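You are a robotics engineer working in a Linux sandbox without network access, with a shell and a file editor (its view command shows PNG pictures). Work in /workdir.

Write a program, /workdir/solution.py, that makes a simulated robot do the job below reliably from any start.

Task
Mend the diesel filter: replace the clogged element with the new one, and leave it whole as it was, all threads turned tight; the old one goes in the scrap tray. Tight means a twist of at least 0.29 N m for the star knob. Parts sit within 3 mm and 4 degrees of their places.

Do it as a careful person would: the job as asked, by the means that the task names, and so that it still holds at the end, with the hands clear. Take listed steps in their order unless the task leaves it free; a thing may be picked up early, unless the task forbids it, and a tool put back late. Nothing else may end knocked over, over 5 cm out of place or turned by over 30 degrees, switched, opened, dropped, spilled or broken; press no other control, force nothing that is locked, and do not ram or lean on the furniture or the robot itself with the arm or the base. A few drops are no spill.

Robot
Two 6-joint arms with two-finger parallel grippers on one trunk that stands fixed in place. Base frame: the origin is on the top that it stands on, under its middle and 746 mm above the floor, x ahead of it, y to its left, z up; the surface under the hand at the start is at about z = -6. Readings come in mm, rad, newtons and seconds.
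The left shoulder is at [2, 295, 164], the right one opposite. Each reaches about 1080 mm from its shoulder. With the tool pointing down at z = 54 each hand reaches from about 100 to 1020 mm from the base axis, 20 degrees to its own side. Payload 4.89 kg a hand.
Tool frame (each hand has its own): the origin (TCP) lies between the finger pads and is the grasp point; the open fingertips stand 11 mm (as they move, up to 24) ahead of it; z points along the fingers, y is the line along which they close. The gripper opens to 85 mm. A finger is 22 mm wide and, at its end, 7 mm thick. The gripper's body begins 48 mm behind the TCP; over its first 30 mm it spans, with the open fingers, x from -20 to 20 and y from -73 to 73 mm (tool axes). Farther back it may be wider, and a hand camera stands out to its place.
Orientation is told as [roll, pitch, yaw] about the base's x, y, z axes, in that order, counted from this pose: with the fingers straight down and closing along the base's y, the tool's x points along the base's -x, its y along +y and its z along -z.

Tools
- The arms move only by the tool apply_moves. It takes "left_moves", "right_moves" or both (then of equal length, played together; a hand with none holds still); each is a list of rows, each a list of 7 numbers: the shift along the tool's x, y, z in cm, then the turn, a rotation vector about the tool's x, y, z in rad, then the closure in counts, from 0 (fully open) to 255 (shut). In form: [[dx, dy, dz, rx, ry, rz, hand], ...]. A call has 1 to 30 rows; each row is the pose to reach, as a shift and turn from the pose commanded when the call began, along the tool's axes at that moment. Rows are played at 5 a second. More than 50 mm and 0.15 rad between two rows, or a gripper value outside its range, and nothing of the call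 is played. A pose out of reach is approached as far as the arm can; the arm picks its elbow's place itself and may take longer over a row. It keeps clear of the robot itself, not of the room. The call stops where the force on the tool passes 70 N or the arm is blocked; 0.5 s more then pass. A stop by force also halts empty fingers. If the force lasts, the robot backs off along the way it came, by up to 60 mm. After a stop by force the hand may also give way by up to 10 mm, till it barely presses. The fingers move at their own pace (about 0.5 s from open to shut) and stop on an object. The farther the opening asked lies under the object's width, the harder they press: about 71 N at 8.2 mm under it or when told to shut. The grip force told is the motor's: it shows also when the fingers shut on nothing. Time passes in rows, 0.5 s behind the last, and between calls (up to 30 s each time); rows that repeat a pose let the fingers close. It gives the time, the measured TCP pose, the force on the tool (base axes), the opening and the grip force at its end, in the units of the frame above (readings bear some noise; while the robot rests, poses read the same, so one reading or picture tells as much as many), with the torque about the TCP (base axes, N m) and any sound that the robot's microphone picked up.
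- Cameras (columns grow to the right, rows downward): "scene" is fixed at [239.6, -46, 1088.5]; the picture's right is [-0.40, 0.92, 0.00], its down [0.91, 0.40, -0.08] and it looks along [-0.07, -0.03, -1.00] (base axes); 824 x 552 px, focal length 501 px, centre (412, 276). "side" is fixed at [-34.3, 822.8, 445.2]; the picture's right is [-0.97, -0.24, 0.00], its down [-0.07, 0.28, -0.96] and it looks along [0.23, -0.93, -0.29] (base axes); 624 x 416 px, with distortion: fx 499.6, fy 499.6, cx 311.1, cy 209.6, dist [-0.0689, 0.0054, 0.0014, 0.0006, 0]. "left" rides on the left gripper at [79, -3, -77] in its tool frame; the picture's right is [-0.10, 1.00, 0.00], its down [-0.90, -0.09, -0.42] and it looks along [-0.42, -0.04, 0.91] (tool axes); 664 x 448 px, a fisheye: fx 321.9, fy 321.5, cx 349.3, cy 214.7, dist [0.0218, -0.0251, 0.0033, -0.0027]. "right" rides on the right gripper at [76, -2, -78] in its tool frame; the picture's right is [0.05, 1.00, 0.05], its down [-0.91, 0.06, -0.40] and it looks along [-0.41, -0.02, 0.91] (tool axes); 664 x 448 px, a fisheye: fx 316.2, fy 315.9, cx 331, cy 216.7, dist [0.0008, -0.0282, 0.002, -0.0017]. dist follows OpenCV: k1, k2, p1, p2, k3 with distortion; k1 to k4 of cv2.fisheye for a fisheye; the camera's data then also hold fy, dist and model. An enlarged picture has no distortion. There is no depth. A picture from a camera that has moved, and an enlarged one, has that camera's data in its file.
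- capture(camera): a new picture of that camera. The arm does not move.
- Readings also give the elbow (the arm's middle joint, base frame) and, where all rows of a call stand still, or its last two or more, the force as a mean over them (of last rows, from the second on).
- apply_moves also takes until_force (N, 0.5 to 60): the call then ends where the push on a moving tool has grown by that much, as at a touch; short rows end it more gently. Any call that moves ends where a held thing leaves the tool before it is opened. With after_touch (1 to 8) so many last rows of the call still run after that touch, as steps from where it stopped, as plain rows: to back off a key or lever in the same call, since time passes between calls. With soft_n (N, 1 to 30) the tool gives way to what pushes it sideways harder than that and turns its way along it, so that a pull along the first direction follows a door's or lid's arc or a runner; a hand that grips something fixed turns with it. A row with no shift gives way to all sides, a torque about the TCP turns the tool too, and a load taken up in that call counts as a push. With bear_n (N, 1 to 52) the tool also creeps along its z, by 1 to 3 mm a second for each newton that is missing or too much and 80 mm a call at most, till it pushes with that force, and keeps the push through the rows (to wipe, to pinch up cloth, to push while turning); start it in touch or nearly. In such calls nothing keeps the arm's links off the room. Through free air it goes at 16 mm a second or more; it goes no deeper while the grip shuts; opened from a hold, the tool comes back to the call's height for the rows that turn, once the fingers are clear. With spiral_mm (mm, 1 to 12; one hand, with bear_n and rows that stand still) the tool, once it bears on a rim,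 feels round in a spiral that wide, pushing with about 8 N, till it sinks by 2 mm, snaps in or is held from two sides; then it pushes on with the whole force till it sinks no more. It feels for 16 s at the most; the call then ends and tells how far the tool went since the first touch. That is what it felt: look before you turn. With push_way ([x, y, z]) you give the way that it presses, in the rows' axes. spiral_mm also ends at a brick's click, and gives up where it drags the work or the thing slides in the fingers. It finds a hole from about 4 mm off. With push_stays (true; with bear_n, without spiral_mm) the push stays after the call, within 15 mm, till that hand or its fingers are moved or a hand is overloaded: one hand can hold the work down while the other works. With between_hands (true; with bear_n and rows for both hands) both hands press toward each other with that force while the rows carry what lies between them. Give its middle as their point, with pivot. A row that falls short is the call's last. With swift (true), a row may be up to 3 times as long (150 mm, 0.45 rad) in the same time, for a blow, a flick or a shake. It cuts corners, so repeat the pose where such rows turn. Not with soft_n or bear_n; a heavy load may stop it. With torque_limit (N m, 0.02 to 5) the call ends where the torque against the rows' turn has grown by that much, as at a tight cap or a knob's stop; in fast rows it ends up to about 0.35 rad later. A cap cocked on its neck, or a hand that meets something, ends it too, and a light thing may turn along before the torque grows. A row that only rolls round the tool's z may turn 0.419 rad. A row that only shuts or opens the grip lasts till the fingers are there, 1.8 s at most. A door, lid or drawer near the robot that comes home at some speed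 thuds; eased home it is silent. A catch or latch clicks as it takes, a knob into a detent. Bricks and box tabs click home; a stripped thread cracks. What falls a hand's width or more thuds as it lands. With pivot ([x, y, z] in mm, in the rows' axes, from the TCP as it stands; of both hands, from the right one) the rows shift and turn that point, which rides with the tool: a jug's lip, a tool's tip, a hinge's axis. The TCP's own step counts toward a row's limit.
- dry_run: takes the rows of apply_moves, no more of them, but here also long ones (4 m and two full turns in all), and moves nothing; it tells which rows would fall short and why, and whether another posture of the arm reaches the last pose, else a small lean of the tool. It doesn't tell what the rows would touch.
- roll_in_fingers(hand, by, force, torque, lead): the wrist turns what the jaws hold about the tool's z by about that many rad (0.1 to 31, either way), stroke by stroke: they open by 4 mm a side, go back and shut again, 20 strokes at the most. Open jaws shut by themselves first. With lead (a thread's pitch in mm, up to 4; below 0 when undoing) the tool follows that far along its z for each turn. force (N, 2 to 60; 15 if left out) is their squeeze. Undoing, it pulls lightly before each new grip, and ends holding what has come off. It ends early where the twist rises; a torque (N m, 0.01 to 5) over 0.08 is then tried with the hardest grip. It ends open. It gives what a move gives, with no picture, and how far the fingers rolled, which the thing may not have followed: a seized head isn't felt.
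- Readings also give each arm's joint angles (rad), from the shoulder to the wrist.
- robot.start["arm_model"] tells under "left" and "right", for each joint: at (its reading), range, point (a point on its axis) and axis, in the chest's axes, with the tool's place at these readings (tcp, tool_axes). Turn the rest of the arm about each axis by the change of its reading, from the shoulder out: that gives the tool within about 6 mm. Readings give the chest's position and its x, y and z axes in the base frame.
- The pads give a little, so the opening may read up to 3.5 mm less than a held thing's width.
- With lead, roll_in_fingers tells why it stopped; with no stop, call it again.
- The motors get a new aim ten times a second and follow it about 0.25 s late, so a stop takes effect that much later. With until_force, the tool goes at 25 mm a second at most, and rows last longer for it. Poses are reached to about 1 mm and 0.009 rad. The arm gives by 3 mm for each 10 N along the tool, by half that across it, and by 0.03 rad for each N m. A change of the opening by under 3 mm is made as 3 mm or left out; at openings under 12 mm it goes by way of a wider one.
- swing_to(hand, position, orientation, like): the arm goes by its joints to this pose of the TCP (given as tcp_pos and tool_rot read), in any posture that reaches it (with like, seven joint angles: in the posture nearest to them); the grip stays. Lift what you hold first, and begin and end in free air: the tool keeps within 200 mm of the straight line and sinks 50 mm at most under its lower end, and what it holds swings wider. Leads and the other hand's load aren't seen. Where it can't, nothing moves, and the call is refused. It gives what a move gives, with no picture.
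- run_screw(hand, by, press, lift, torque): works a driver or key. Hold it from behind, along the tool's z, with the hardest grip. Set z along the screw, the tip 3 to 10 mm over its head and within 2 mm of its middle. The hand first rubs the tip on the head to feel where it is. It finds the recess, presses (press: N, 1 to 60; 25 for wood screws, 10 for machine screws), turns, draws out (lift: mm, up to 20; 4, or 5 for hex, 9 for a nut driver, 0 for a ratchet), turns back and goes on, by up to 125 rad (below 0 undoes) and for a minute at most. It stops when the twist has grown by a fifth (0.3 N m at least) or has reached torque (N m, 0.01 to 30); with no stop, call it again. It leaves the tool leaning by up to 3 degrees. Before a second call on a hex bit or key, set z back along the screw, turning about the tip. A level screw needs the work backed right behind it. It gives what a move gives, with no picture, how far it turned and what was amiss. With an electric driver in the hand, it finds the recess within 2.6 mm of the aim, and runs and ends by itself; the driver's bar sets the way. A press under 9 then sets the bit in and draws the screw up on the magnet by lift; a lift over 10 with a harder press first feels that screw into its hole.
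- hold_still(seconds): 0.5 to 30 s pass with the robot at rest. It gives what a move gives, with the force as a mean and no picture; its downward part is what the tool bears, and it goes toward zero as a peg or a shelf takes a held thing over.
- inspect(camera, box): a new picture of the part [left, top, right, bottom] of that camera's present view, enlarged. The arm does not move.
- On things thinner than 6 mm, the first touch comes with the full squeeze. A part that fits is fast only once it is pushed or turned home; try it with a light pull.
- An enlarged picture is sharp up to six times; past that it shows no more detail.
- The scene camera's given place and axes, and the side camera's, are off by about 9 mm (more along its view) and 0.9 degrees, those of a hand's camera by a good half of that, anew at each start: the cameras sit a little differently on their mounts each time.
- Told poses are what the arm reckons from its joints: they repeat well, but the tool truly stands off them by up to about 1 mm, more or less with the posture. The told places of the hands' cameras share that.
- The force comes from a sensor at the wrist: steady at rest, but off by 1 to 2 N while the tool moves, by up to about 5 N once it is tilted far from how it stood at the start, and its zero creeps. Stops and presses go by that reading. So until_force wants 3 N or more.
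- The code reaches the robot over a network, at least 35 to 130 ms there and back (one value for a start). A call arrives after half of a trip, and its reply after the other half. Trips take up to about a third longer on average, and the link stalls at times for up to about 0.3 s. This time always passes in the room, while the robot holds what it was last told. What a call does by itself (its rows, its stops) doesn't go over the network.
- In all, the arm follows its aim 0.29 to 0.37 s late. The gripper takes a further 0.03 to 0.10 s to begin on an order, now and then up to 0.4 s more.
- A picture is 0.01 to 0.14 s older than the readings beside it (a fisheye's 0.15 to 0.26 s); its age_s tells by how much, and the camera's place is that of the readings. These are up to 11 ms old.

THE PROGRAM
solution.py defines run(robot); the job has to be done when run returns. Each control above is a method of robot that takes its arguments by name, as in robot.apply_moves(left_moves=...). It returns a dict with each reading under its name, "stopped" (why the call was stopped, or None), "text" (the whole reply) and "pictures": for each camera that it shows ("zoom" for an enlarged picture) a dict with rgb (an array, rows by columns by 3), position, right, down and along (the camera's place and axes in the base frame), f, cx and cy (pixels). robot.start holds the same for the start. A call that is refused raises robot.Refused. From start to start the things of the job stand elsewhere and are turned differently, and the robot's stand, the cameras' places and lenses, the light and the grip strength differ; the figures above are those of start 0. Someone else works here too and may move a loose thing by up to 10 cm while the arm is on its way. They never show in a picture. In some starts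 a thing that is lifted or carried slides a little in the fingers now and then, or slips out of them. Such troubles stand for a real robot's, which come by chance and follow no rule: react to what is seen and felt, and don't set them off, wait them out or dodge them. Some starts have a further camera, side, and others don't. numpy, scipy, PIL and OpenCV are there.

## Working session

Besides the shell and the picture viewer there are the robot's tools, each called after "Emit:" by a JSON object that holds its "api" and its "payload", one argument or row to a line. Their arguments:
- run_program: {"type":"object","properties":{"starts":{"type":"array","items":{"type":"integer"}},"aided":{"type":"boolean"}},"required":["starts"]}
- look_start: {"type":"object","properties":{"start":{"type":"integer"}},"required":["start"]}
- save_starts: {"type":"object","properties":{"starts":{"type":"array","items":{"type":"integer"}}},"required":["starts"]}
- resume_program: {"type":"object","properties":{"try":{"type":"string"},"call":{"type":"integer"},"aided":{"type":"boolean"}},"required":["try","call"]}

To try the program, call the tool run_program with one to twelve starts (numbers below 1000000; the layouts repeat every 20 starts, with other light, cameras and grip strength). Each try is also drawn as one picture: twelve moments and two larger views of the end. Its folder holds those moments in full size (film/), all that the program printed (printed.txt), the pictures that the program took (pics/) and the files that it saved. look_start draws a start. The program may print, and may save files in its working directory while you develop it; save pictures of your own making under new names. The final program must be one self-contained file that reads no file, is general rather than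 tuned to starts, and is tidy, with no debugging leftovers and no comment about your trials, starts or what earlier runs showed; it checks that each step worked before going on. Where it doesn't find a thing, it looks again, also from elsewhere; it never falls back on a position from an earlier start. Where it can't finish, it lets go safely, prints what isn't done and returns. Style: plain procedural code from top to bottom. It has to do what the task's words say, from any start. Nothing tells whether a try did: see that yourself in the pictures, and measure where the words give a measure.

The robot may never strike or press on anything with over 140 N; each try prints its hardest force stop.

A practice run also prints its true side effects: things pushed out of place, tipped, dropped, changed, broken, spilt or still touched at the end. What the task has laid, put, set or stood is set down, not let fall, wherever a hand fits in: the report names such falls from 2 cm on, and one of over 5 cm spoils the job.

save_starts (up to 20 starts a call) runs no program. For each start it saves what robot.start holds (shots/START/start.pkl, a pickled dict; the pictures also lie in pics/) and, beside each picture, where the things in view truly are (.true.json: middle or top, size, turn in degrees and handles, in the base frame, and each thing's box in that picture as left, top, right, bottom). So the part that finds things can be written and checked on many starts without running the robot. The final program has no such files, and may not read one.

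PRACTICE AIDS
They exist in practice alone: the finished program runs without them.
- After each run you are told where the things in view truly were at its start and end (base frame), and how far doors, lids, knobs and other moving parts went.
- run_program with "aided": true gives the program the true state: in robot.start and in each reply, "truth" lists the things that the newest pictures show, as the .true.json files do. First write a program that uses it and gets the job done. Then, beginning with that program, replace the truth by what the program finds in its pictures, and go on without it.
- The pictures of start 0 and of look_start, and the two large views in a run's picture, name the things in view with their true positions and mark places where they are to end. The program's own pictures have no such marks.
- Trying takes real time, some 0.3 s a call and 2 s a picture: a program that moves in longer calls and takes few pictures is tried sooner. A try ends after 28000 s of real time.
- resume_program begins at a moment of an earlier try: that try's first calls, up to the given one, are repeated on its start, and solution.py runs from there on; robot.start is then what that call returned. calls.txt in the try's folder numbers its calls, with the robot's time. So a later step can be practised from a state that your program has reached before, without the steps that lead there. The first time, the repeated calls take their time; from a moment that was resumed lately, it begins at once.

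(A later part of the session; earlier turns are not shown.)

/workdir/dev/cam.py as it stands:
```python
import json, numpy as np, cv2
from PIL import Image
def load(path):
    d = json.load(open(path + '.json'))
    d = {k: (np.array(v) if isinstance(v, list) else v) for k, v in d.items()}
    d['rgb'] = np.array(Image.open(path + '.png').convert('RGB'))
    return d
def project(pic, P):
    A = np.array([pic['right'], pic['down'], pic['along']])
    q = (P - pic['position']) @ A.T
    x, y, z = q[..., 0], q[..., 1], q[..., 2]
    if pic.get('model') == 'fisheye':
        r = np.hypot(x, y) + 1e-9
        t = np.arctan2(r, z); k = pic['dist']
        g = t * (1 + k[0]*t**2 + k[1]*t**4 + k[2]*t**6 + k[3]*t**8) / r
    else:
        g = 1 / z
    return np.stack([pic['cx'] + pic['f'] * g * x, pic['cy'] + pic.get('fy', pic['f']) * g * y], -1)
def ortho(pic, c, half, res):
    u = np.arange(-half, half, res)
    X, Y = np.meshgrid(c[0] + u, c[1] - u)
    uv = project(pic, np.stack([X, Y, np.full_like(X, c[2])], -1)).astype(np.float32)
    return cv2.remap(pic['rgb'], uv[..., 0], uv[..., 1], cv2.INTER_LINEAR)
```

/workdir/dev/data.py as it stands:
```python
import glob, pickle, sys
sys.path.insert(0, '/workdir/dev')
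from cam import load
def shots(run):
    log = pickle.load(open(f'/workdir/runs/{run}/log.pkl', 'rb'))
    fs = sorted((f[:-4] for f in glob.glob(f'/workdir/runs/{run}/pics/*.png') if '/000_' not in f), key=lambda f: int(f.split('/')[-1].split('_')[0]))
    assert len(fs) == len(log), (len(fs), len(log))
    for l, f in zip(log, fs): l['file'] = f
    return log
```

View /workdir/dev/a.png

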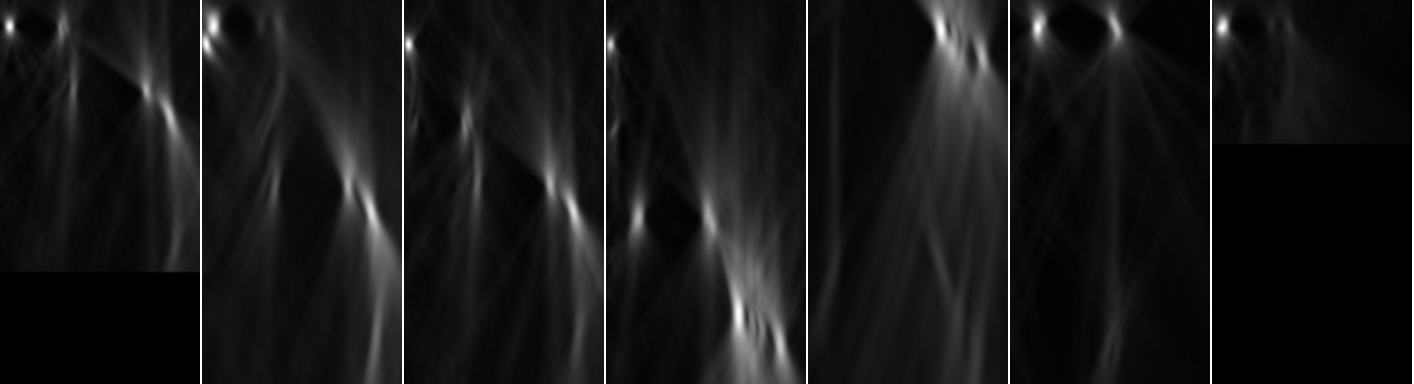

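```bash
cd /workdir; mkdir -p src; cat > src/10_shapes.py <<'EOF'
"""Replace the diesel filter's element.

The knob and the cover are taken off and laid aside, the clogged element goes
to the scrap tray, and the new element, the cover and the knob go on in turn.
Things are found by fitting their outlines to the hand camera's pictures.
Lengths are in mm, angles in rad, in the base frame unless said otherwise.
"""
import cv2
import numpy as np
from scipy.optimize import least_squares
from scipy.spatial.transform import Rotation

X, Y, Z = np.eye(3)
UPRIGHT = np.eye(3)
LOBE = 2 * np.pi / 7

# What the program has learnt so far about the robot and the work.
S = {}


class Failed(Exception):
    """A step cannot be finished."""


class Slipped(Exception):
    """The held part has left the fingers."""


def turned(vector):
    return Rotation.from_rotvec(vector).as_matrix()


def turn_of(matrix):
    return Rotation.from_matrix(matrix).as_rotvec()


def length(v):
    return np.linalg.norm(v, axis=-1)


def unit(v):
    return v / (length(v)[..., None] + 1e-9)


def wrapped(angle, period=2 * np.pi):
    return (angle + period / 2) % period - period / 2


def toward(angle):
    return np.stack([np.cos(angle), np.sin(angle), 0 * angle], -1)


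def bearing(v):
    return np.arctan2(v[1], v[0])


def at_height(p, z):
    return np.array([p[0], p[1], z])


def grid(xs, ys, zs):
    return np.stack(np.meshgrid(xs, ys, zs, indexing='ij'), -1).astype(float)


# ---------------------------------------------------------------- shapes
# A shape stands on its origin with its axis along z, at nominal size.
#   edges: rows of point and tangent
#   solids: rows of lower z, upper z, lower radius, upper radius, bore radius
#   spots: rows of point, outward normal and colour

TABLE, RED, GOLD, LIGHT, GREY, DARK, OTHER = range(7)


def ring(radius, z):
    a = np.linspace(0, 2 * np.pi, int(np.clip(1.3 * radius, 12, 48)), endpoint=False)
    return np.hstack([radius * toward(a) + z * Z, toward(a + np.pi / 2)])


def line(a, b, n):
    t = (np.arange(n)[:, None] + 1) / (n + 1)
    return np.hstack([a + t * (b - a), np.tile(unit(b - a), (n, 1))])


def star(z):
    rows = []
    for k in range(7):
        corners = [r * toward(a + k * LOBE) + z * Z
                   for r, a in ((20.9, 0.091), (17, 0.370), (17, 0.527), (20.9, 0.807))]
        rows += [line(a, b, n) for a, b, n in zip(corners, corners[1:], (3, 1, 3))]
    return np.vstack(rows)


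def rectangle(half_x, half_y, z):
    c = np.array([[half_x, half_y, z], [-half_x, half_y, z],
                  [-half_x, -half_y, z], [half_x, -half_y, z]])
    return np.vstack([line(c[k - 1], c[k], 14) for k in range(4)])


def spots(radius, z, facing, colour):
    """Spots round a ring that face up (1), down (-1) or outward (0)."""
    out = toward(np.linspace(0, 2 * np.pi, 10, endpoint=False))
    normal = out * (facing == 0) + facing * Z
    return np.hstack([radius * out + z * Z, normal, np.full((10, 1), colour)])


def make_shape(edges, solids, spot_rows, symmetry=0.0):
    solids = np.array(solids, float)
    return {'edges': np.vstack(edges), 'solids': solids, 'spots': np.vstack(spot_rows),
            'height': solids[:, 1].max(), 'radius': solids[:, 2:4].max(), 'symmetry': symmetry}


def element_shape(cap, paper):
    return make_shape(
        [ring(28.4, 84), ring(9.1, 84), ring(28.4, 0), ring(9.1, 0)],
        [(0, 84, 28.2, 28.2, 0)],
        [spots(19, 84, 1, cap), spots(4, 84, 1, DARK), spots(19, 0, -1, cap),
         spots(4, 0, -1, DARK), spots(27, 22, 0, paper), spots(27, 62, 0, paper)])


SHAPES = {
    'housing': make_shape(
        [ring(35.2, 93), ring(45.6, 86), ring(3, 161)],
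        [(83, 86, 45.4, 45.4, 35), (86, 93, 40, 39, 35.5), (35, 161, 3, 3, 0)],
        [spots(41, 90, 1, GREY), spots(22, 93, 1, GREY), spots(60, 8, 1, OTHER)]),
    'old element': element_shape(OTHER, DARK),
    'new element': element_shape(LIGHT, GOLD),
    'cover': make_shape(
        [ring(45.3, 0), ring(44.5, 33), ring(38.6, 39.5), ring(20.2, 39.5),
         ring(17.5, 55.3), ring(4.25, 55.5)],
        [(0, 33, 45.3, 44.5, 0), (33, 39.5, 44.5, 38.6, 0), (39.5, 55.3, 18.1, 17.6, 0)],
        [spots(11, 55.5, 1, GREY), spots(26, 39.5, 1, GREY), spots(39, 39.5, 1, GREY),
         spots(44, 12, 0, GREY), spots(15, 0, -1, GREY), spots(38, 0, -1, GREY)]),
    'knob': make_shape(
        [star(23.8), star(7.5), ring(4.5, 23.8)],
        [(0, 7.5, 11, 11, 0), (7.5, 23.8, 18, 18, 0)],
        [spots(9, 23.8, 1, RED), spots(15, 23.8, 1, RED), spots(17, 15, 0, RED),
         spots(15, 7.5, -1, RED), spots(8, 0, -1, GOLD)], LOBE),
}

# Height of each part's foot over the housing's foot when it is in place.
SEATS = {'housing': 0.0, 'old element': 34.0, 'new element': 34.0, 'cover': 86.2, 'knob': 142.0}


def stacked(names):
    """One shape for the housing with these parts in their seats."""
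    edges, solids, spot_rows = [], [], []
    for name in ['housing'] + names:
        shape, z = SHAPES[name], SEATS[name]
        edges.append(shape['edges'] + [0, 0, z, 0, 0, 0])
        solids.append(shape['solids'] + [z, z, 0, 0, 0])
        spot_rows.append(shape['spots'] + [0, 0, z, 0, 0, 0, 0])
    solids, spot_rows = np.vstack(solids), np.vstack(spot_rows)
    open_spots = ~shadowed(solids, spot_rows[:, :3] + 2 * spot_rows[:, 3:6], 1000 * Z)
    return make_shape(edges, solids, [spot_rows[open_spots]], LOBE if 'knob' in names else 0.0)


def shadowed(solids, points, eye):
    """Which points the solids hide from the eye (all in the shape's frame)."""
    steps = np.concatenate([np.arange(1.5, 20, 1.5), np.arange(20, 130, 4)])
    rays = points[:, None] + unit(eye - points)[:, None] * steps[:, None]
    radius, z = length(rays[..., :2]), rays[..., 2]
    hit = np.zeros(len(points), bool)
    for z0, z1, r0, r1, bore in solids:
        outer = r0 + (r1 - r0) * (z - z0) / (z1 - z0)
        hit |= ((z > z0) & (z < z1) & (radius < outer - 0.05) & (radius >= bore)).any(1)
    return hit


def outline(shape, p, R, eye):
    """The edges and side contours of a shape that show from the eye."""
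    eye = (eye - p) @ R / S['scale']
    rows = [shape['edges']]
    for z0, z1, r0, r1, _ in shape['solids']:
        if z1 - z0 > 20 and 10 < r0 < length(eye[:2]) - 25:
            for side in (-1, 1):
                out = toward(bearing(eye) + side * np.arccos(r0 / length(eye[:2])))
                rows.append(line(r0 * out + z0 * Z, r1 * out + z1 * Z, int((z1 - z0) / 6)))
    rows = np.vstack(rows)
    return rows[~shadowed(shape['solids'], rows[:, :3], eye)]


EOF
cat > src/20_vision.py <<'EOF'
# ---------------------------------------------------------------- pictures

def project(view, points):
    """Pixels of points in a fisheye picture; far outside it if out of sight."""
    q = (points - view['eye']) @ view['axes'].T
    r = np.hypot(q[..., 0], q[..., 1]) + 1e-9
    t = np.arctan2(r, q[..., 2])
    k1, k2, k3, k4 = view['dist']
    t2 = t * t
    bent = np.where(t < 1.25, t * (1 + t2 * (k1 + t2 * (k2 + t2 * (k3 + t2 * k4)))), 2 * t)
    return view['centre'] + view['focal'] * q[..., :2] * (bent / r)[..., None]


def lookup(image, pixels, *channel):
    u = np.clip(np.rint(pixels[..., 0]).astype(int), 0, image.shape[1] - 1)
    v = np.clip(np.rint(pixels[..., 1]).astype(int), 0, image.shape[0] - 1)
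    return image[(v, u, *channel)]


def camera_of(picture, fix):
    """The camera's geometry with a fix: shift, turn and change of focal length."""
    axes = np.array([picture['right'], picture['down'], picture['along']])
    return {'eye': picture['position'] + fix[:3] @ axes, 'axes': turned(fix[3:6]).T @ axes,
            'focal': np.array([picture['f'], picture['fy']]) * (1 + fix[6]),
            'centre': np.array([picture['cx'], picture['cy']]), 'dist': picture['dist']}


def tip_reach(width):
    """How far the fingertips stand ahead of the TCP at this opening."""
    return 24 - 13 * (max(width, 0) / 85) ** 2.7


def blank_out(view, points):
    hull = cv2.convexHull(project(view, points.reshape(-1, 3)).astype(np.int32))
    cv2.fillConvexPoly(view['seen'], hull, 0)
    cv2.polylines(view['seen'], [hull], True, 0, 5)


def ramp(value, low, high):
    return np.clip((value - low) / (high - low), 0, 1)


def colour_maps(image, seen):
    """How well each pixel fits each colour, judged against the blue table."""
    r, g, b = np.moveaxis(cv2.GaussianBlur(image, (0, 0), 1.0), 2, 0)
    total = r + g + b + 12
    blue, green = (b - r) / total, (2 * g - r - b) / total
    lit = (seen > 0) & (total > 100)
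    table = lit & (blue >= np.percentile(blue[lit], 60))
    warm = np.median(blue[table]) - blue
    green_off = np.abs(green - np.median(green[table]))
    bright = total / np.median(total[table])
    hue = (g - b) / (np.maximum(r - b, 0) + 4)
    is_table = ramp(np.abs(warm), 0.075, 0.045) * ramp(green_off, 0.10, 0.06) * ramp(bright, 0.2, 0.35)
    vivid = ramp(-blue, 0.10, 0.20) * ramp(warm, 0.22, 0.32)
    red = vivid * ramp((r - g) / total, 0.12, 0.2)
    gold = vivid * ramp(hue, 0.3, 0.45)
    grey = (1 - is_table) * (1 - vivid) * ramp(green - np.median(green[table]), 0.14, 0.06)
    light = (1 - is_table) * (1 - vivid) * ramp(bright, 0.75, 1.0)
    return np.stack([is_table, red, gold, light, grey, ramp(bright, 0.65, 0.4), 1 - is_table], -1)


def edge_directions(image):
    """Cosine and sine of twice the edge normal's angle, fading out at the noise level."""
    gx, gy = cv2.Sobel(image, -1, 1, 0) / 8, cv2.Sobel(image, -1, 0, 1) / 8
    xx, xy, yy = (cv2.GaussianBlur((a * b).sum(2), (0, 0), 0.8)
                  for a, b in ((gx, gx), (gx, gy), (gy, gy)))
    noise = float(np.median(xx + yy)) + 0.05
    return np.stack([xx - yy, 2 * xy], -1) / (xx + yy + 3 * noise)[..., None], np.sqrt(noise)


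def make_view(picture, fix, tcp, tool, width):
    view = camera_of(picture, fix)
    image = cv2.GaussianBlur(picture['rgb'].astype(np.float32), (0, 0), 0.8)
    v, u = np.indices(image.shape[:2])
    angle = length((np.stack([u, v], -1) - view['centre']) / view['focal'])
    view['seen'] = np.pad(angle[3:-3, 3:-3] < 0.98, 3).astype(np.uint8)
    tip, half = tip_reach(width), width / 2
    for side in (-1, 1):
        for xs, ys, zs in (((-11, 11), (half + 0.5, half + 8), (tip - 40, tip)),
                           ((-18, 18), (half - 4, half + 28), (tip - 52, tip - 38)),
                           ((-20, 20), (0, 73), (-62, tip - 62))):
            box = grid(np.linspace(*xs, 3), side * np.linspace(*ys, 4), np.linspace(*zs, 4))
            blank_out(view, tcp + box @ tool.T)
    view['directions'], view['noise'] = edge_directions(image)
    view.update(picture=picture, image=image, colours=colour_maps(image, view['seen']))
    return view


# ---------------------------------------------------------------- fitting

def placed(rows, p, R):
    """Points and directions of a shape's rows at a pose."""
    return p + S['scale'] * rows[:, :3] @ R.T, rows[:, 3:6] @ R.T


def pixels_and_normals(view, points, tangents):
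    pixels = project(view, points)
    along = unit(project(view, points + 0.3 * tangents) - pixels)
    return pixels, along[:, ::-1] * [1, -1]


def seen_mean(values, weights, least):
    """Weighted mean that falls off when less than the least weight is in sight."""
    return (values * weights).sum(-1) / np.maximum(weights.sum(-1), least + 1e-6)


def colour_scores(view, shape, places, R):
    """How well the colours fit the shape at each of the places."""
    points, normals = placed(shape['spots'], places[:, None], R)
    facing = ramp((unit(view['eye'] - points) * normals).sum(-1), 0.15, 0.4)
    pixels = project(view, points)
    fits = lookup(view['colours'], pixels, shape['spots'][:, 6].astype(int))
    return seen_mean(fits, facing * lookup(view['seen'], pixels), 0.6 * facing.sum(-1))


def clear_around(view, shape, places, R):
    """The share of bare table seen round the shape at each of the places."""
    middle = places + R[:, 2] * shape['height'] * S['scale'] / 2
    size = 1.15 * np.hypot(shape['radius'], shape['height'] / 2) + 4
    radius = size * view['focal'][0] / length(middle - view['eye'])
    circle = toward(np.linspace(0, 2 * np.pi, 12, endpoint=False))[:, :2]
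    pixels = project(view, middle)[:, None] + radius[:, None, None] * circle
    return seen_mean(lookup(view['colours'], pixels, TABLE), lookup(view['seen'], pixels), 4)


def edge_scores(view, shape, places, R):
    """How well the picture's edges line up with the shape at each of some nearby places."""
    middle = places.mean(0)
    points, tangents = placed(outline(shape, middle, R, view['eye']), middle, R)
    _, n = pixels_and_normals(view, points, tangents)
    wanted = np.stack([n[:, 0] ** 2 - n[:, 1] ** 2, 2 * n[:, 0] * n[:, 1]], -1)
    pixels = project(view, points + (places - middle)[:, None])
    fits = (lookup(view['directions'], pixels) * wanted).sum(-1)
    return seen_mean(fits, lookup(view['seen'], pixels), 0.55 * len(points))


def nearest_edges(view, points, tangents, reach):
    """For each outline point the best edge across it: pixel, normal and weight."""
    pixels, normals = pixels_and_normals(view, points, tangents)
    offsets = np.arange(-reach - 1.5, reach + 1.6, 0.5)
    across = pixels[:, None] + normals[:, None] * offsets[:, None]
    along = (normals[:, ::-1] * [1, -1])[:, None]
    profile = sum(cv2.remap(view['image'], (across + k * along).astype(np.float32), None,
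                            cv2.INTER_LINEAR, borderMode=cv2.BORDER_REPLICATE)
                  for k in (-1.2, 0, 1.2)) / 3
    slope = length(profile[:, 2:] - profile[:, :-2])
    before, here, after = slope[:, :-2], slope[:, 1:-1], slope[:, 2:]
    offsets = offsets[2:-2]
    merit = np.sqrt(here) * (here >= before) * (here > after) * np.exp(-0.7 * (offsets / reach) ** 2)
    best = np.arange(len(points)), merit.argmax(1)
    bend = before[best] - 2 * here[best] + after[best] - 1e-6
    shift = offsets[best[1]] + 0.25 * np.clip((before[best] - after[best]) / bend, -1, 1)
    weight = ramp(here[best] / view['noise'], 0.9, 3.0) * (merit[best] > 0) * lookup(view['seen'], pixels)
    return pixels + normals * shift[:, None], normals, weight


def misfit(view, points, edges):
    pixels, normals, weight = edges
    return ((project(view, points) - pixels) * normals).sum(1) * weight


def quality(view, shape, p, R):
    """From 0 to about 0.9: how surely the picture shows the shape at this pose."""
    points, tangents = placed(outline(shape, p, R, view['eye']), p, R)
    pixels, _, weight = nearest_edges(view, points, tangents, 2.0)
    own = project(view, points)
    close = seen_mean(ramp(length(pixels - own), 2.0, 1.0) * (weight > 0.15),
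                      lookup(view['seen'], own), 0.55 * len(points))
    edges = (close + edge_scores(view, shape, p[None], R)[0]) / 2
    return edges * ramp(colour_scores(view, shape, p[None], R)[0], 0.1, 0.7)


def refine(view, shape, p, R, freedom):
    """Settle a pose on the picture's edges; freedom is the play in x, y, z and about them."""
    freedom = np.array(freedom, float)
    top = R[:, 2] * shape['height'] * S['scale']

    def pose(x):
        turn = turned(x[3:] * freedom[3:])
        return p + x[:3] * freedom[:3] + top - turn @ top, turn @ R

    x = np.zeros(6)
    for reach in (3.5, 2.5, 2.0, 1.5):
        rows = outline(shape, *pose(x), view['eye'])
        edges = nearest_edges(view, *placed(rows, *pose(x)), reach)
        x = least_squares(lambda y: np.append(misfit(view, placed(rows, *pose(y))[0], edges), y),
                          x, loss='soft_l1', f_scale=0.6, max_nfev=8).x
    return pose(x)


def settle(view, shape, p, R, span, turns=(0.0,), play=0.3):
    """The best pose within a span sideways and some turns about z: quality, p, R."""
    step = 1.7 * length(p + R[:, 2] * shape['height'] - view['eye']) / view['focal'][0]
    offsets = np.linspace(-span, span, 2 * int(span / step) + 3)
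    around = grid(offsets, offsets, [0]).reshape(-1, 3)
    middle = R[:, 2] * shape['height'] * S['scale'] / 2
    tries = []
    for angle in turns:
        turn = turned(angle * Z)
        places = p + middle - turn @ middle + around
        scores = edge_scores(view, shape, places, turn @ R)
        tries.append((scores.max(), places[scores.argmax()], turn @ R))
    _, p, R = max(tries, key=lambda t: t[0])
    p, R = refine(view, shape, p, R, [4, 4, play, 0, 0, 0.2 if len(turns) > 1 else 0])
    return quality(view, shape, p, R), p, R


def turns_for(shape, R):
    """The turns about z to try for a shape in this attitude: coarse ones and fine ones."""
    if abs(R[2, 2]) < 0.99:
        return np.linspace(0, 2 * np.pi, 18, endpoint=False), np.linspace(-0.24, 0.24, 7)
    if shape['symmetry']:
        return [0.0], np.linspace(-0.5, 0.5, 10, endpoint=False) * shape['symmetry']
    return [0.0], [0.0]


def search(view, shape, centre, span, R=UPRIGHT, play=0.3):
    """Likely poses of a shape within a span of the centre, at its height, best first."""
    step = shape['radius'] / 7
    offsets = np.arange(-span, span + step, step)
    middles = centre + grid(offsets, offsets, [0]).reshape(-1, 3)
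    half = shape['height'] * S['scale'] / 2
    pixels = project(view, middles + R[2, 2] * half * Z)
    middles = middles[(lookup(view['colours'], pixels, TABLE) < 0.7) & (lookup(view['seen'], pixels) > 0)]
    if not len(middles):
        return []
    coarse, fine = turns_for(shape, R)
    attitudes = [turned(angle * Z) @ R for angle in coarse]
    feet = [middles - at_height(A[:, 2] * half, 0) for A in attitudes]
    scores = np.array([colour_scores(view, shape, f, A) for f, A in zip(feet, attitudes)])
    scores *= 0.7 + 0.3 * clear_around(view, shape, feet[0], attitudes[0])
    found = []
    while len(found) < 6 and scores.max() > 0.42:
        k, i = np.unravel_index(scores.argmax(), scores.shape)
        found.append(settle(view, shape, feet[k][i], attitudes[k], 2.2 * step, fine, play))
        scores[:, length(middles - middles[i]) < 3 * step] = 0
    return sorted(found, key=lambda f: -f[0])


def fit_camera(views, shape, poses):
    """Fit the camera's fix, the shape's pose and the parts' size to several views of it.

    Each view comes with the pose at which the shape appears in it.
    """
    p, R = poses[0]
    spread = np.array([5, 5, 6, 0.01, 0.01, 0.01, 0.01, 30, 30, 30, 0.3, 0.1])
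    rows = [outline(shape, *pose, view['eye']) for view, pose in zip(views, poses)]
    edges = [nearest_edges(view, *placed(r, *pose), 2.5) for view, r, pose in zip(views, rows, poses)]

    def model(x):
        y = x * spread
        A = turned(y[10] * Z) @ R
        cameras = [{**view, **camera_of(view['picture'], y[:7])} for view in views]
        return [(camera, *placed(r * np.repeat([1 + y[11], 1], 3), p + y[7:10], A))
                for camera, r in zip(cameras, rows)]

    def errors(x):
        return np.concatenate([misfit(c, points, e) for (c, points, _), e in zip(model(x), edges)] + [x])

    x = np.zeros(12)
    for reach in (3.0, 2.5, 2.0, 1.5, 1.5):
        x = least_squares(errors, x, loss='soft_l1', f_scale=0.6, max_nfev=20).x
        edges = [nearest_edges(*fitted, reach) for fitted in model(x)]
    y = x * spread
    return y[:7], p + y[7:10], turned(y[10] * Z) @ R, S['scale'] * (1 + y[11])


EOF
cat > dev/lib.py <<'EOF'
import glob, sys, pickle, time
sys.path.insert(0, '/workdir/dev')
from data import shots
from cam import load
from PIL import Image
for f in sorted(glob.glob('/workdir/src/*.py')): exec(compile(open(f).read(), f, 'exec'))
np.set_printoptions(precision=2, suppress=True, linewidth=200)
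NAMES = {'housing': 'diesel filter housing', 'old element': 'clogged element', 'new element': 'element', 'cover': 'filter cover', 'knob': 'star knob'}
def view_of(l, fix=np.zeros(7)):
    return make_view(load(l['file']), fix, *l['pose'], l['width'])
def true_p(l, name):
    t = l['truth'][NAMES[name]]; p = np.array([*t['centre'][:2], t['foot_top_z'][0]])
    if name == 'knob': p += 0.6 * toward(np.radians(t['yaw']))
    return p
def draw(view, fits=(), mask=True):
    im = view['picture']['rgb'].copy()
    if mask: im[view['seen'] == 0] = im[view['seen'] == 0] // 2 + np.array([60, 0, 60], np.uint8)
    im = cv2.resize(im, None, fx=2, fy=2, interpolation=cv2.INTER_CUBIC)
    for shape, p, R in fits:
        for u in project(view, placed(outline(shape, p, R, view['eye']), p, R)[0]):
            cv2.circle(im, tuple(int(v) for v in np.rint(u * 2 + 0.5)), 1, (0, 255, 0), -1)
    return im
def sheet(ims, cols, w, out='/workdir/dev/a.png'):
    ims = [cv2.resize(i, (w, i.shape[0] * w // i.shape[1]), interpolation=cv2.INTER_AREA) for i in ims]
    while len(ims) % cols: ims.append(0 * ims[0])
    Image.fromarray(np.vstack([np.hstack(ims[k:k + cols]) for k in range(0, len(ims), cols)])).save(out)
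EOF
cat > dev/t4.py <<'EOF'
exec(open('/workdir/dev/lib.py').read())
ims=[]; CAL={}
for st in (1,2,7,8):
    L=shots(f'006_start{st}'); S['scale']=1.0
    full=stacked(['old element','cover','knob']); s=L[0]['truth'][NAMES['housing']]['size'][0]/169
    print('== start',st)
    for l in L[:2]:
        v=view_of(l); t=time.time()
        f=search(v,full,np.array([300,-50,-5.]),450,play=6); print(' survey',[round(x[0],2) for x in f],f[0][1]-true_p(l,'housing'),round(time.time()-t,1))
    views=[];poses=[]
    for l in L:
        if l['label']!='calib': continue
        v=view_of(l); f=search(v,full,at_height(true_p(l,'housing'),-5),25,R=poses[0][1] if poses else UPRIGHT,play=6); views.append(v); poses.append(f[0][1:])
        print('  %.2f'%f[0][0],f[0][1]-true_p(l,'housing'),end='')
    t=time.time(); fix,p,R,S['scale']=fit_camera(views,full,poses); print('\n cal',fix[:3],np.degrees(fix[3:6]),'f %.4f'%fix[6],p-true_p(L[0],'housing'),'scale %.4f'%(S['scale']/s),round(time.time()-t,1))
    CAL[st]=(fix,S['scale'],p[2])
    vs=[view_of(l,fix) for l in L if l['label']=='calib']; print('  q',np.array([quality(v,full,p,R) for v in vs]))
    ims.append(draw(vs[1],[(full,p,R)]))
pickle.dump(CAL,open('dev/cal.pkl','wb'))
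sheet(ims,2,800)
EOF
python3 dev/t4.py | sed 's/np.float64//g'
```

```text
== start 1
 survey [(0.83), (0.83), (0.3), (0.29), (0.22), (0.2)] [ -0.02  -9.33 -30.66] 0.5
 survey [(0.78), (0.25), (0.23), (0.23), (0.2), (0.17)] [ -5.96  -9.6  -30.25] 0.5
  0.43 [-0.09  1.17  0.13]  0.47 [0.1  0.8  1.55]  0.35 [-6.4  -3.65 -1.19]  0.40 [ 3.19 -3.39  0.44]  0.44 [-3.13  0.05  0.45]  0.54 [ 3.81 -8.02 -6.66]  0.41 [-2.01  0.07  1.1 ]
 cal [ 4.24 -1.6  13.06] [ 1.35 -1.5   3.77] f -0.1654 [ -0.93  -0.9  -37.68] scale 1.2315 0.2
  q [0.44 0.46 0.32 0.41 0.34 0.58 0.41]
== start 2
 survey [(0.78), (0.29), (0.21), (0.2), (0.04), (0.02)] [ 11.99  -7.42 -35.92] 0.6
 survey [(0.55), (0.37), (0.17), (0.14), (0.09), (0.05)] [-0.04  1.94 -6.58] 0.6
  0.44 [ 0.03  6.52 -0.63]  0.49 [-4.13 -4.39 -3.65]  0.35 [-0.63  0.44 -8.17]  0.44 [ 6.16  5.95 -5.85]  0.42 [ 0.51  5.95 -4.28]  0.55 [-4.37  4.35 -3.93]  0.50 [-5.98 -5.81 -6.46]
 cal [ 2.26  4.97 -6.24] [-0.73 -1.14  3.25] f 0.0325 [ 2.09 -1.11 -5.42] scale 1.0761 0.2
  q [0.39 0.53 0.25 0.44 0.35 0.52 0.39]
== start 7
 survey [(0.4), (0.27), (0.26), (0.26), (0.22), (0.21)] [-18.79  22.33  -9.61] 0.5
 survey [(0.8), (0.79), (0.25), (0.2), (0.19), (0.13)] [-0.14  3.56 10.6 ] 0.6
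  0.84 [0.93 2.5  5.89]  0.86 [-2.99  1.55  6.2 ]  0.84 [ 2.35 -0.76  5.91]  0.81 [2.13 0.03 5.45]  0.85 [1.04 3.04 6.93]  0.85 [1.32 2.98 7.3 ]  0.83 [-2.52  1.74  5.87]
 cal [-2.28  0.59 -5.07] [-0.47 -0.25 -0.08] f -0.0113 [-0.22  0.22  0.37] scale 0.9951 0.2
  q [0.83 0.86 0.85 0.81 0.84 0.86 0.84]
== start 8
 survey [(0.83), (0.59), (0.25), (0.24), (0.17), (0.09)] [-1.71  4.12 22.68] 0.5
 survey [(0.86), (0.86), (0.23), (0.23), (0.13), (0.12)] [ 2.13 -2.04 22.84] 0.6
  0.47 [ 2.46 -4.16  9.64]  0.51 [ 1.06  1.09 11.1 ]  0.32 [-5.72 -9.97  6.46]  0.35 [-2.73 -4.22  7.12]  0.38 [-1.27 -2.72  7.72]  0.86 [ 0.52  1.41 20.51]  0.36 [ 5.51 -0.78  3.73]
 cal [-0.81 -4.68  7.39] [-0.1  -0.21 -0.26] f -0.0129 [ 0.26 -0.58 -0.7 ] scale 0.9998 0.2
  q [0.86 0.85 0.83 0.76 0.84 0.86 0.83]
```

View /workdir/dev/a.png

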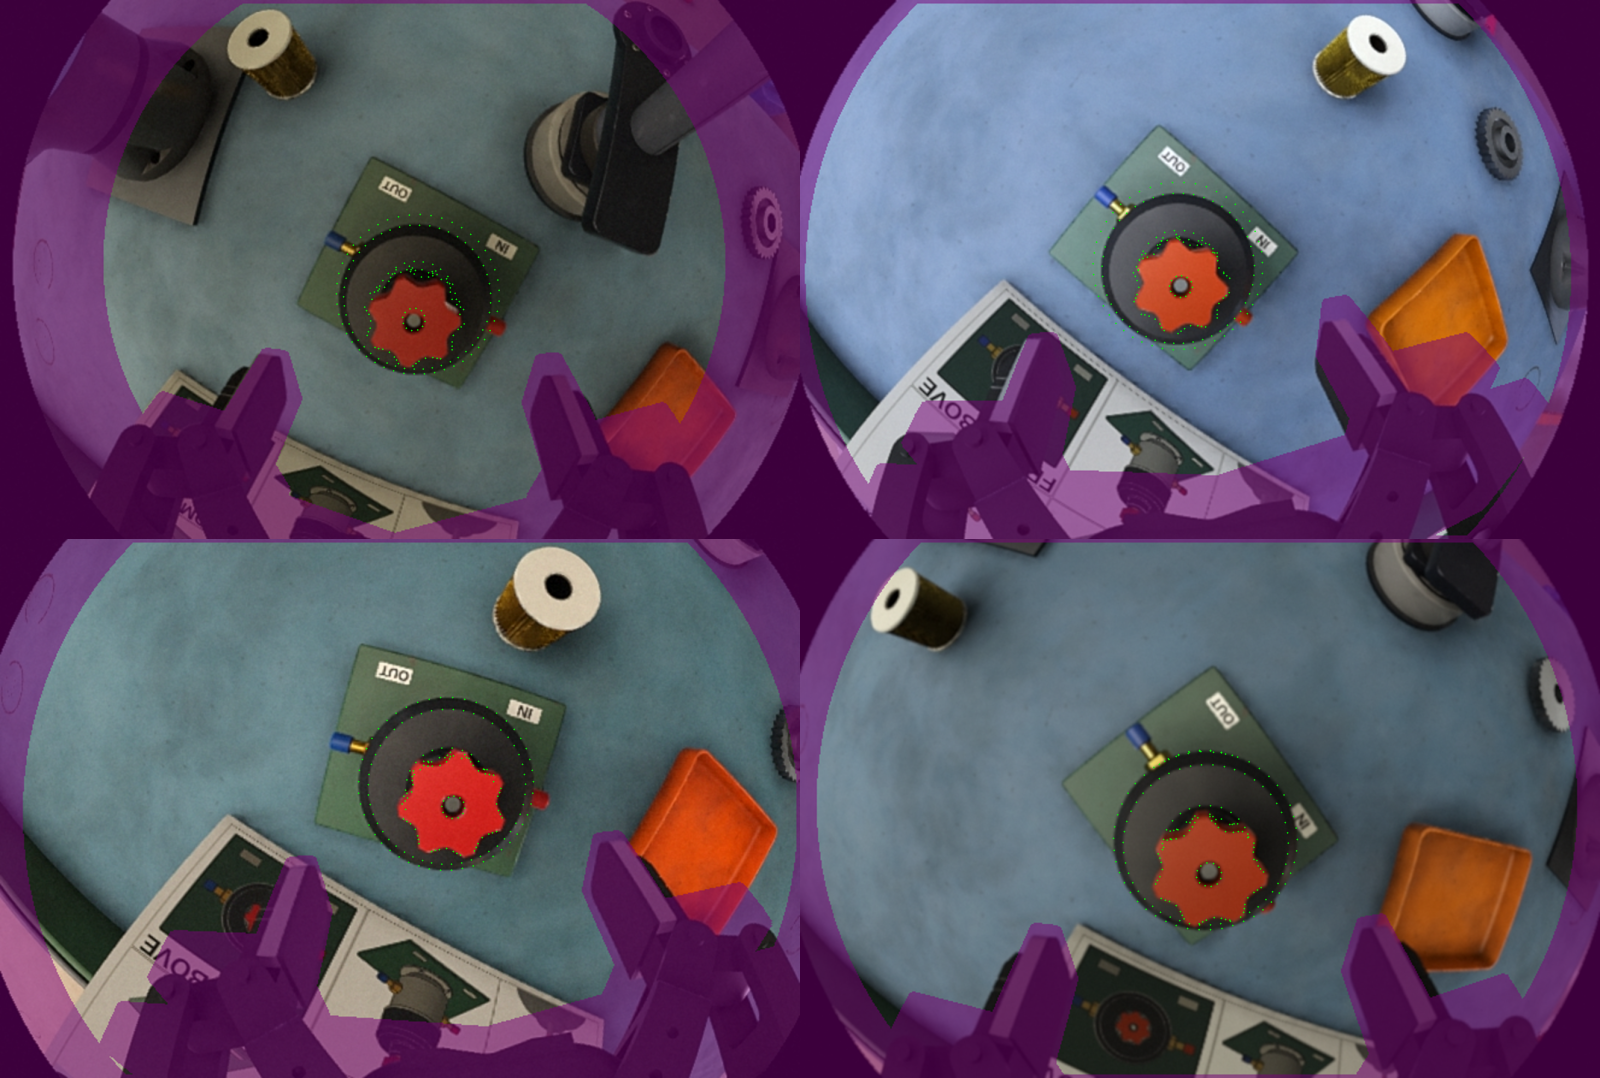

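```bash
cd /workdir; python3 - <<'EOF'
import re
p='src/20_vision.py'; s=open(p).read()
a=s.index('def settle('); b=s.index('def turns_for')
s=s[:a]+'''def settle(view, shape, p, R, span, turns=(0.0,), play=0.3):
    """The best pose within a span sideways, some turns about z and a play in height."""
    middle = R[:, 2] * shape['height'] * S['scale'] / 2
    ray = p + middle + abs(middle[2]) * Z - view['eye']
    step = 1.7 * length(ray) / view['focal'][0]
    offsets = np.linspace(-span, span, 2 * int(span / step) + 3)
    around = grid(offsets, offsets, [0]).reshape(-1, 3)
    depths = np.linspace(-3 * play, 3 * play, 2 * int(1.2 * play / step) + 3) if play > 1 else [0]
    tries = []
    for angle in turns:
        turn = turned(angle * Z)
        for depth in depths:
            places = p + middle - turn @ middle + depth * unit(ray) + around
            scores = edge_scores(view, shape, places, turn @ R)
            tries.append((scores.max(), places[scores.argmax()], turn @ R))
    _, p, R = max(tries, key=lambda t: t[0])
    p, R = refine(view, shape, p, R, [4, 4, play, 0, 0, 0.2 if len(turns) > 1 else 0])
    return quality(view, shape, p, R), p, R


'''+s[b:]
s=s.replace("""    angle = length((np.stack([u, v], -1) - view['centre']) / view['focal'])
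    view['seen'] = np.pad(angle[3:-3, 3:-3] < 0.98, 3).astype(np.uint8)""","""    in_circle = length(np.stack([u, v], -1) - view['centre']) < 0.475 * image.shape[1]
    view['seen'] = np.pad(in_circle[3:-3, 3:-3], 3).astype(np.uint8)""").replace("t < 1.25","t < 1.4")
s=s.replace("((-20, 20), (0, 73), (-62, tip - 62))):","((-20, 20), (0, half + 30), (-70, tip - 66))):").replace("((-18, 18), (half - 4, half + 28), (tip - 52, tip - 38))","((-15, 15), (half - 2, half + 26), (tip - 66, tip - 40))")
open(p,'w').write(s)
EOF
sed -i 's/play=6/play=9/g' dev/t4.py; time python3 dev/t4.py | sed 's/np.float64//g'
```

```text
Still running in the background as job /tmp/bash_jobs.1000/263be1beeb17 (pid 1753).
```

```bash
cd /workdir; kill -- -$(cat /tmp/bash_jobs.1000/263be1beeb17/pid); python3 - <<'EOF'
p='src/20_vision.py'; s=open(p).read()
a=s.index('def settle('); b=s.index('def turns_for')
s=s[:a]+'''def best_of(view, shape, poses, shifts):
    """Of these poses, each moved by each of the shifts, the one that lines up best."""
    tries = []
    for p, R in poses:
        scores = edge_scores(view, shape, p + shifts, R)
        tries.append((scores.max(), p + shifts[scores.argmax()], R))
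    return max(tries, key=lambda t: t[0])[1:]


def settle(view, shape, p, R, span, turns=(0.0,), play=0.3):
    """The best pose within a span sideways, some turns about z and a play in height."""
    middle = R[:, 2] * shape['height'] * S['scale'] / 2
    ray = p + middle + abs(middle[2]) * Z - view['eye']
    step = 2.0 * max(length(ray), 90) / view['focal'][0]
    offsets = np.linspace(-span, span, 2 * int(span / step) + 3)
    shifts = grid(offsets, offsets, [0]).reshape(-1, 3)
    if play > 1:
        depths = np.linspace(-3 * play, 3 * play, 2 * int(play / step) + 3)
        p, R = best_of(view, shape, [(p + d * unit(ray), R) for d in depths], shifts)
    spins = [turned(angle * Z) for angle in turns]
    p, R = best_of(view, shape, [(p + middle - A @ middle, A @ R) for A in spins], shifts)
    p, R = refine(view, shape, p, R, [4, 4, play, 0, 0, 0.2 if len(turns) > 1 else 0])
    return quality(view, shape, p, R), p, R


'''+s[b:]
s=s.replace("""    points, tangents = placed(outline(shape, middle, R, view['eye']), middle, R)
    _, n =""","""    rows = outline(shape, middle, R, view['eye'])
    points, tangents = placed(rows[::1 + len(rows) // 130], middle, R)
    _, n =""")
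s=s.replace("while len(found) < 6 and scores.max() > 0.42:","while len(found) < 8 and scores.max() > 0.42 and all(f[0] < 0.75 for f in found):")
open(p,'w').write(s)
EOF
time timeout 300 python3 dev/t4.py | sed 's/np.float64//g'
```

```text
== start 1
 survey [(0.83)] [ -0.03  -9.37 -30.77] 0.2
 survey [(0.78)] [ -6.12  -9.75 -30.93] 0.2
  0.85 [  4.73  -9.39 -16.27]  0.87 [  5.81   2.23 -19.37]  0.78 [ -9.76  -8.3  -11.92]  0.72 [ -9.7   -4.22 -15.86]  0.84 [  7.56  -8.01 -14.78]  0.84 [  4.91  -9.6  -21.45]  0.83 [  9.05   2.46 -15.45]
 cal [-0.14 -6.02  0.41] [-0.54 -0.22  0.31] f -0.0292 [-0.39 -0.77  0.99] scale 0.9960 0.2
  q [0.85 0.88 0.8  0.71 0.84 0.83 0.83]
== start 2
 survey [(0.79), (0.05)] [ 12.09  -7.45 -36.09] 0.2
 survey [(0.8)] [ 16.21   1.94 -37.78] 0.2
  0.86 [  2.63  -1.06 -22.78]  0.87 [ -1.33  -1.13 -24.65]  0.83 [ -1.23  -5.51 -20.56]  0.82 [ -3.89  -0.44 -22.13]  0.80 [  5.49   2.75 -21.19]  0.87 [  3.22  -0.9  -30.04]  0.85 [  1.64   1.78 -21.83]
 cal [-0.25  1.21  2.6 ] [-1.06  0.08 -0.44] f -0.0446 [ 0.61 -0.31 -1.55] scale 1.0195 0.2
  q [0.89 0.86 0.87 0.82 0.82 0.89 0.86]
== start 7
 survey [(0.41), (0.32), (0.32), (0.31), (0.31), (0.31), (0.3), (0.08)] [-14.45  15.88 -26.06] 0.7
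 survey [(0.79)] [-0.22  3.62 10.81] 0.2
  0.84 [0.92 2.51 5.91]  0.85 [-3.    1.54  6.22]  0.83 [ 2.35 -0.75  5.91]  0.81 [2.13 0.02 5.44]  0.84 [0.93 3.1  7.16]  0.86 [1.31 2.99 7.32]  0.83 [-2.53  1.74  5.88]
 cal [-2.28  0.62 -5.08] [-0.46 -0.25 -0.07] f -0.0111 [-0.21  0.22  0.42] scale 0.9949 0.2
  q [0.83 0.86 0.86 0.81 0.85 0.86 0.84]
== start 8
 survey [(0.84)] [-1.72  4.11 22.69] 0.2
 survey [(0.86)] [ 2.12 -2.02 22.97] 0.2
  0.84 [ 0.06  1.52 18.93]  0.85 [ 1.33  1.29 19.18]  0.83 [ 4.57  2.75 18.22]  0.77 [ 5.37 -2.6  18.27]  0.83 [-3.25 -1.05 18.84]  0.86 [ 0.52  1.48 20.8 ]  0.83 [-1.79 -0.54 18.46]
 cal [-0.72 -4.66  7.5 ] [-0.1  -0.24 -0.23] f -0.0131 [ 0.25 -0.57 -0.61] scale 0.9993 0.2
  q [0.85 0.85 0.84 0.78 0.86 0.86 0.82]
real	0m19.173s
user	0m20.034s
sys	0m0.292s
```

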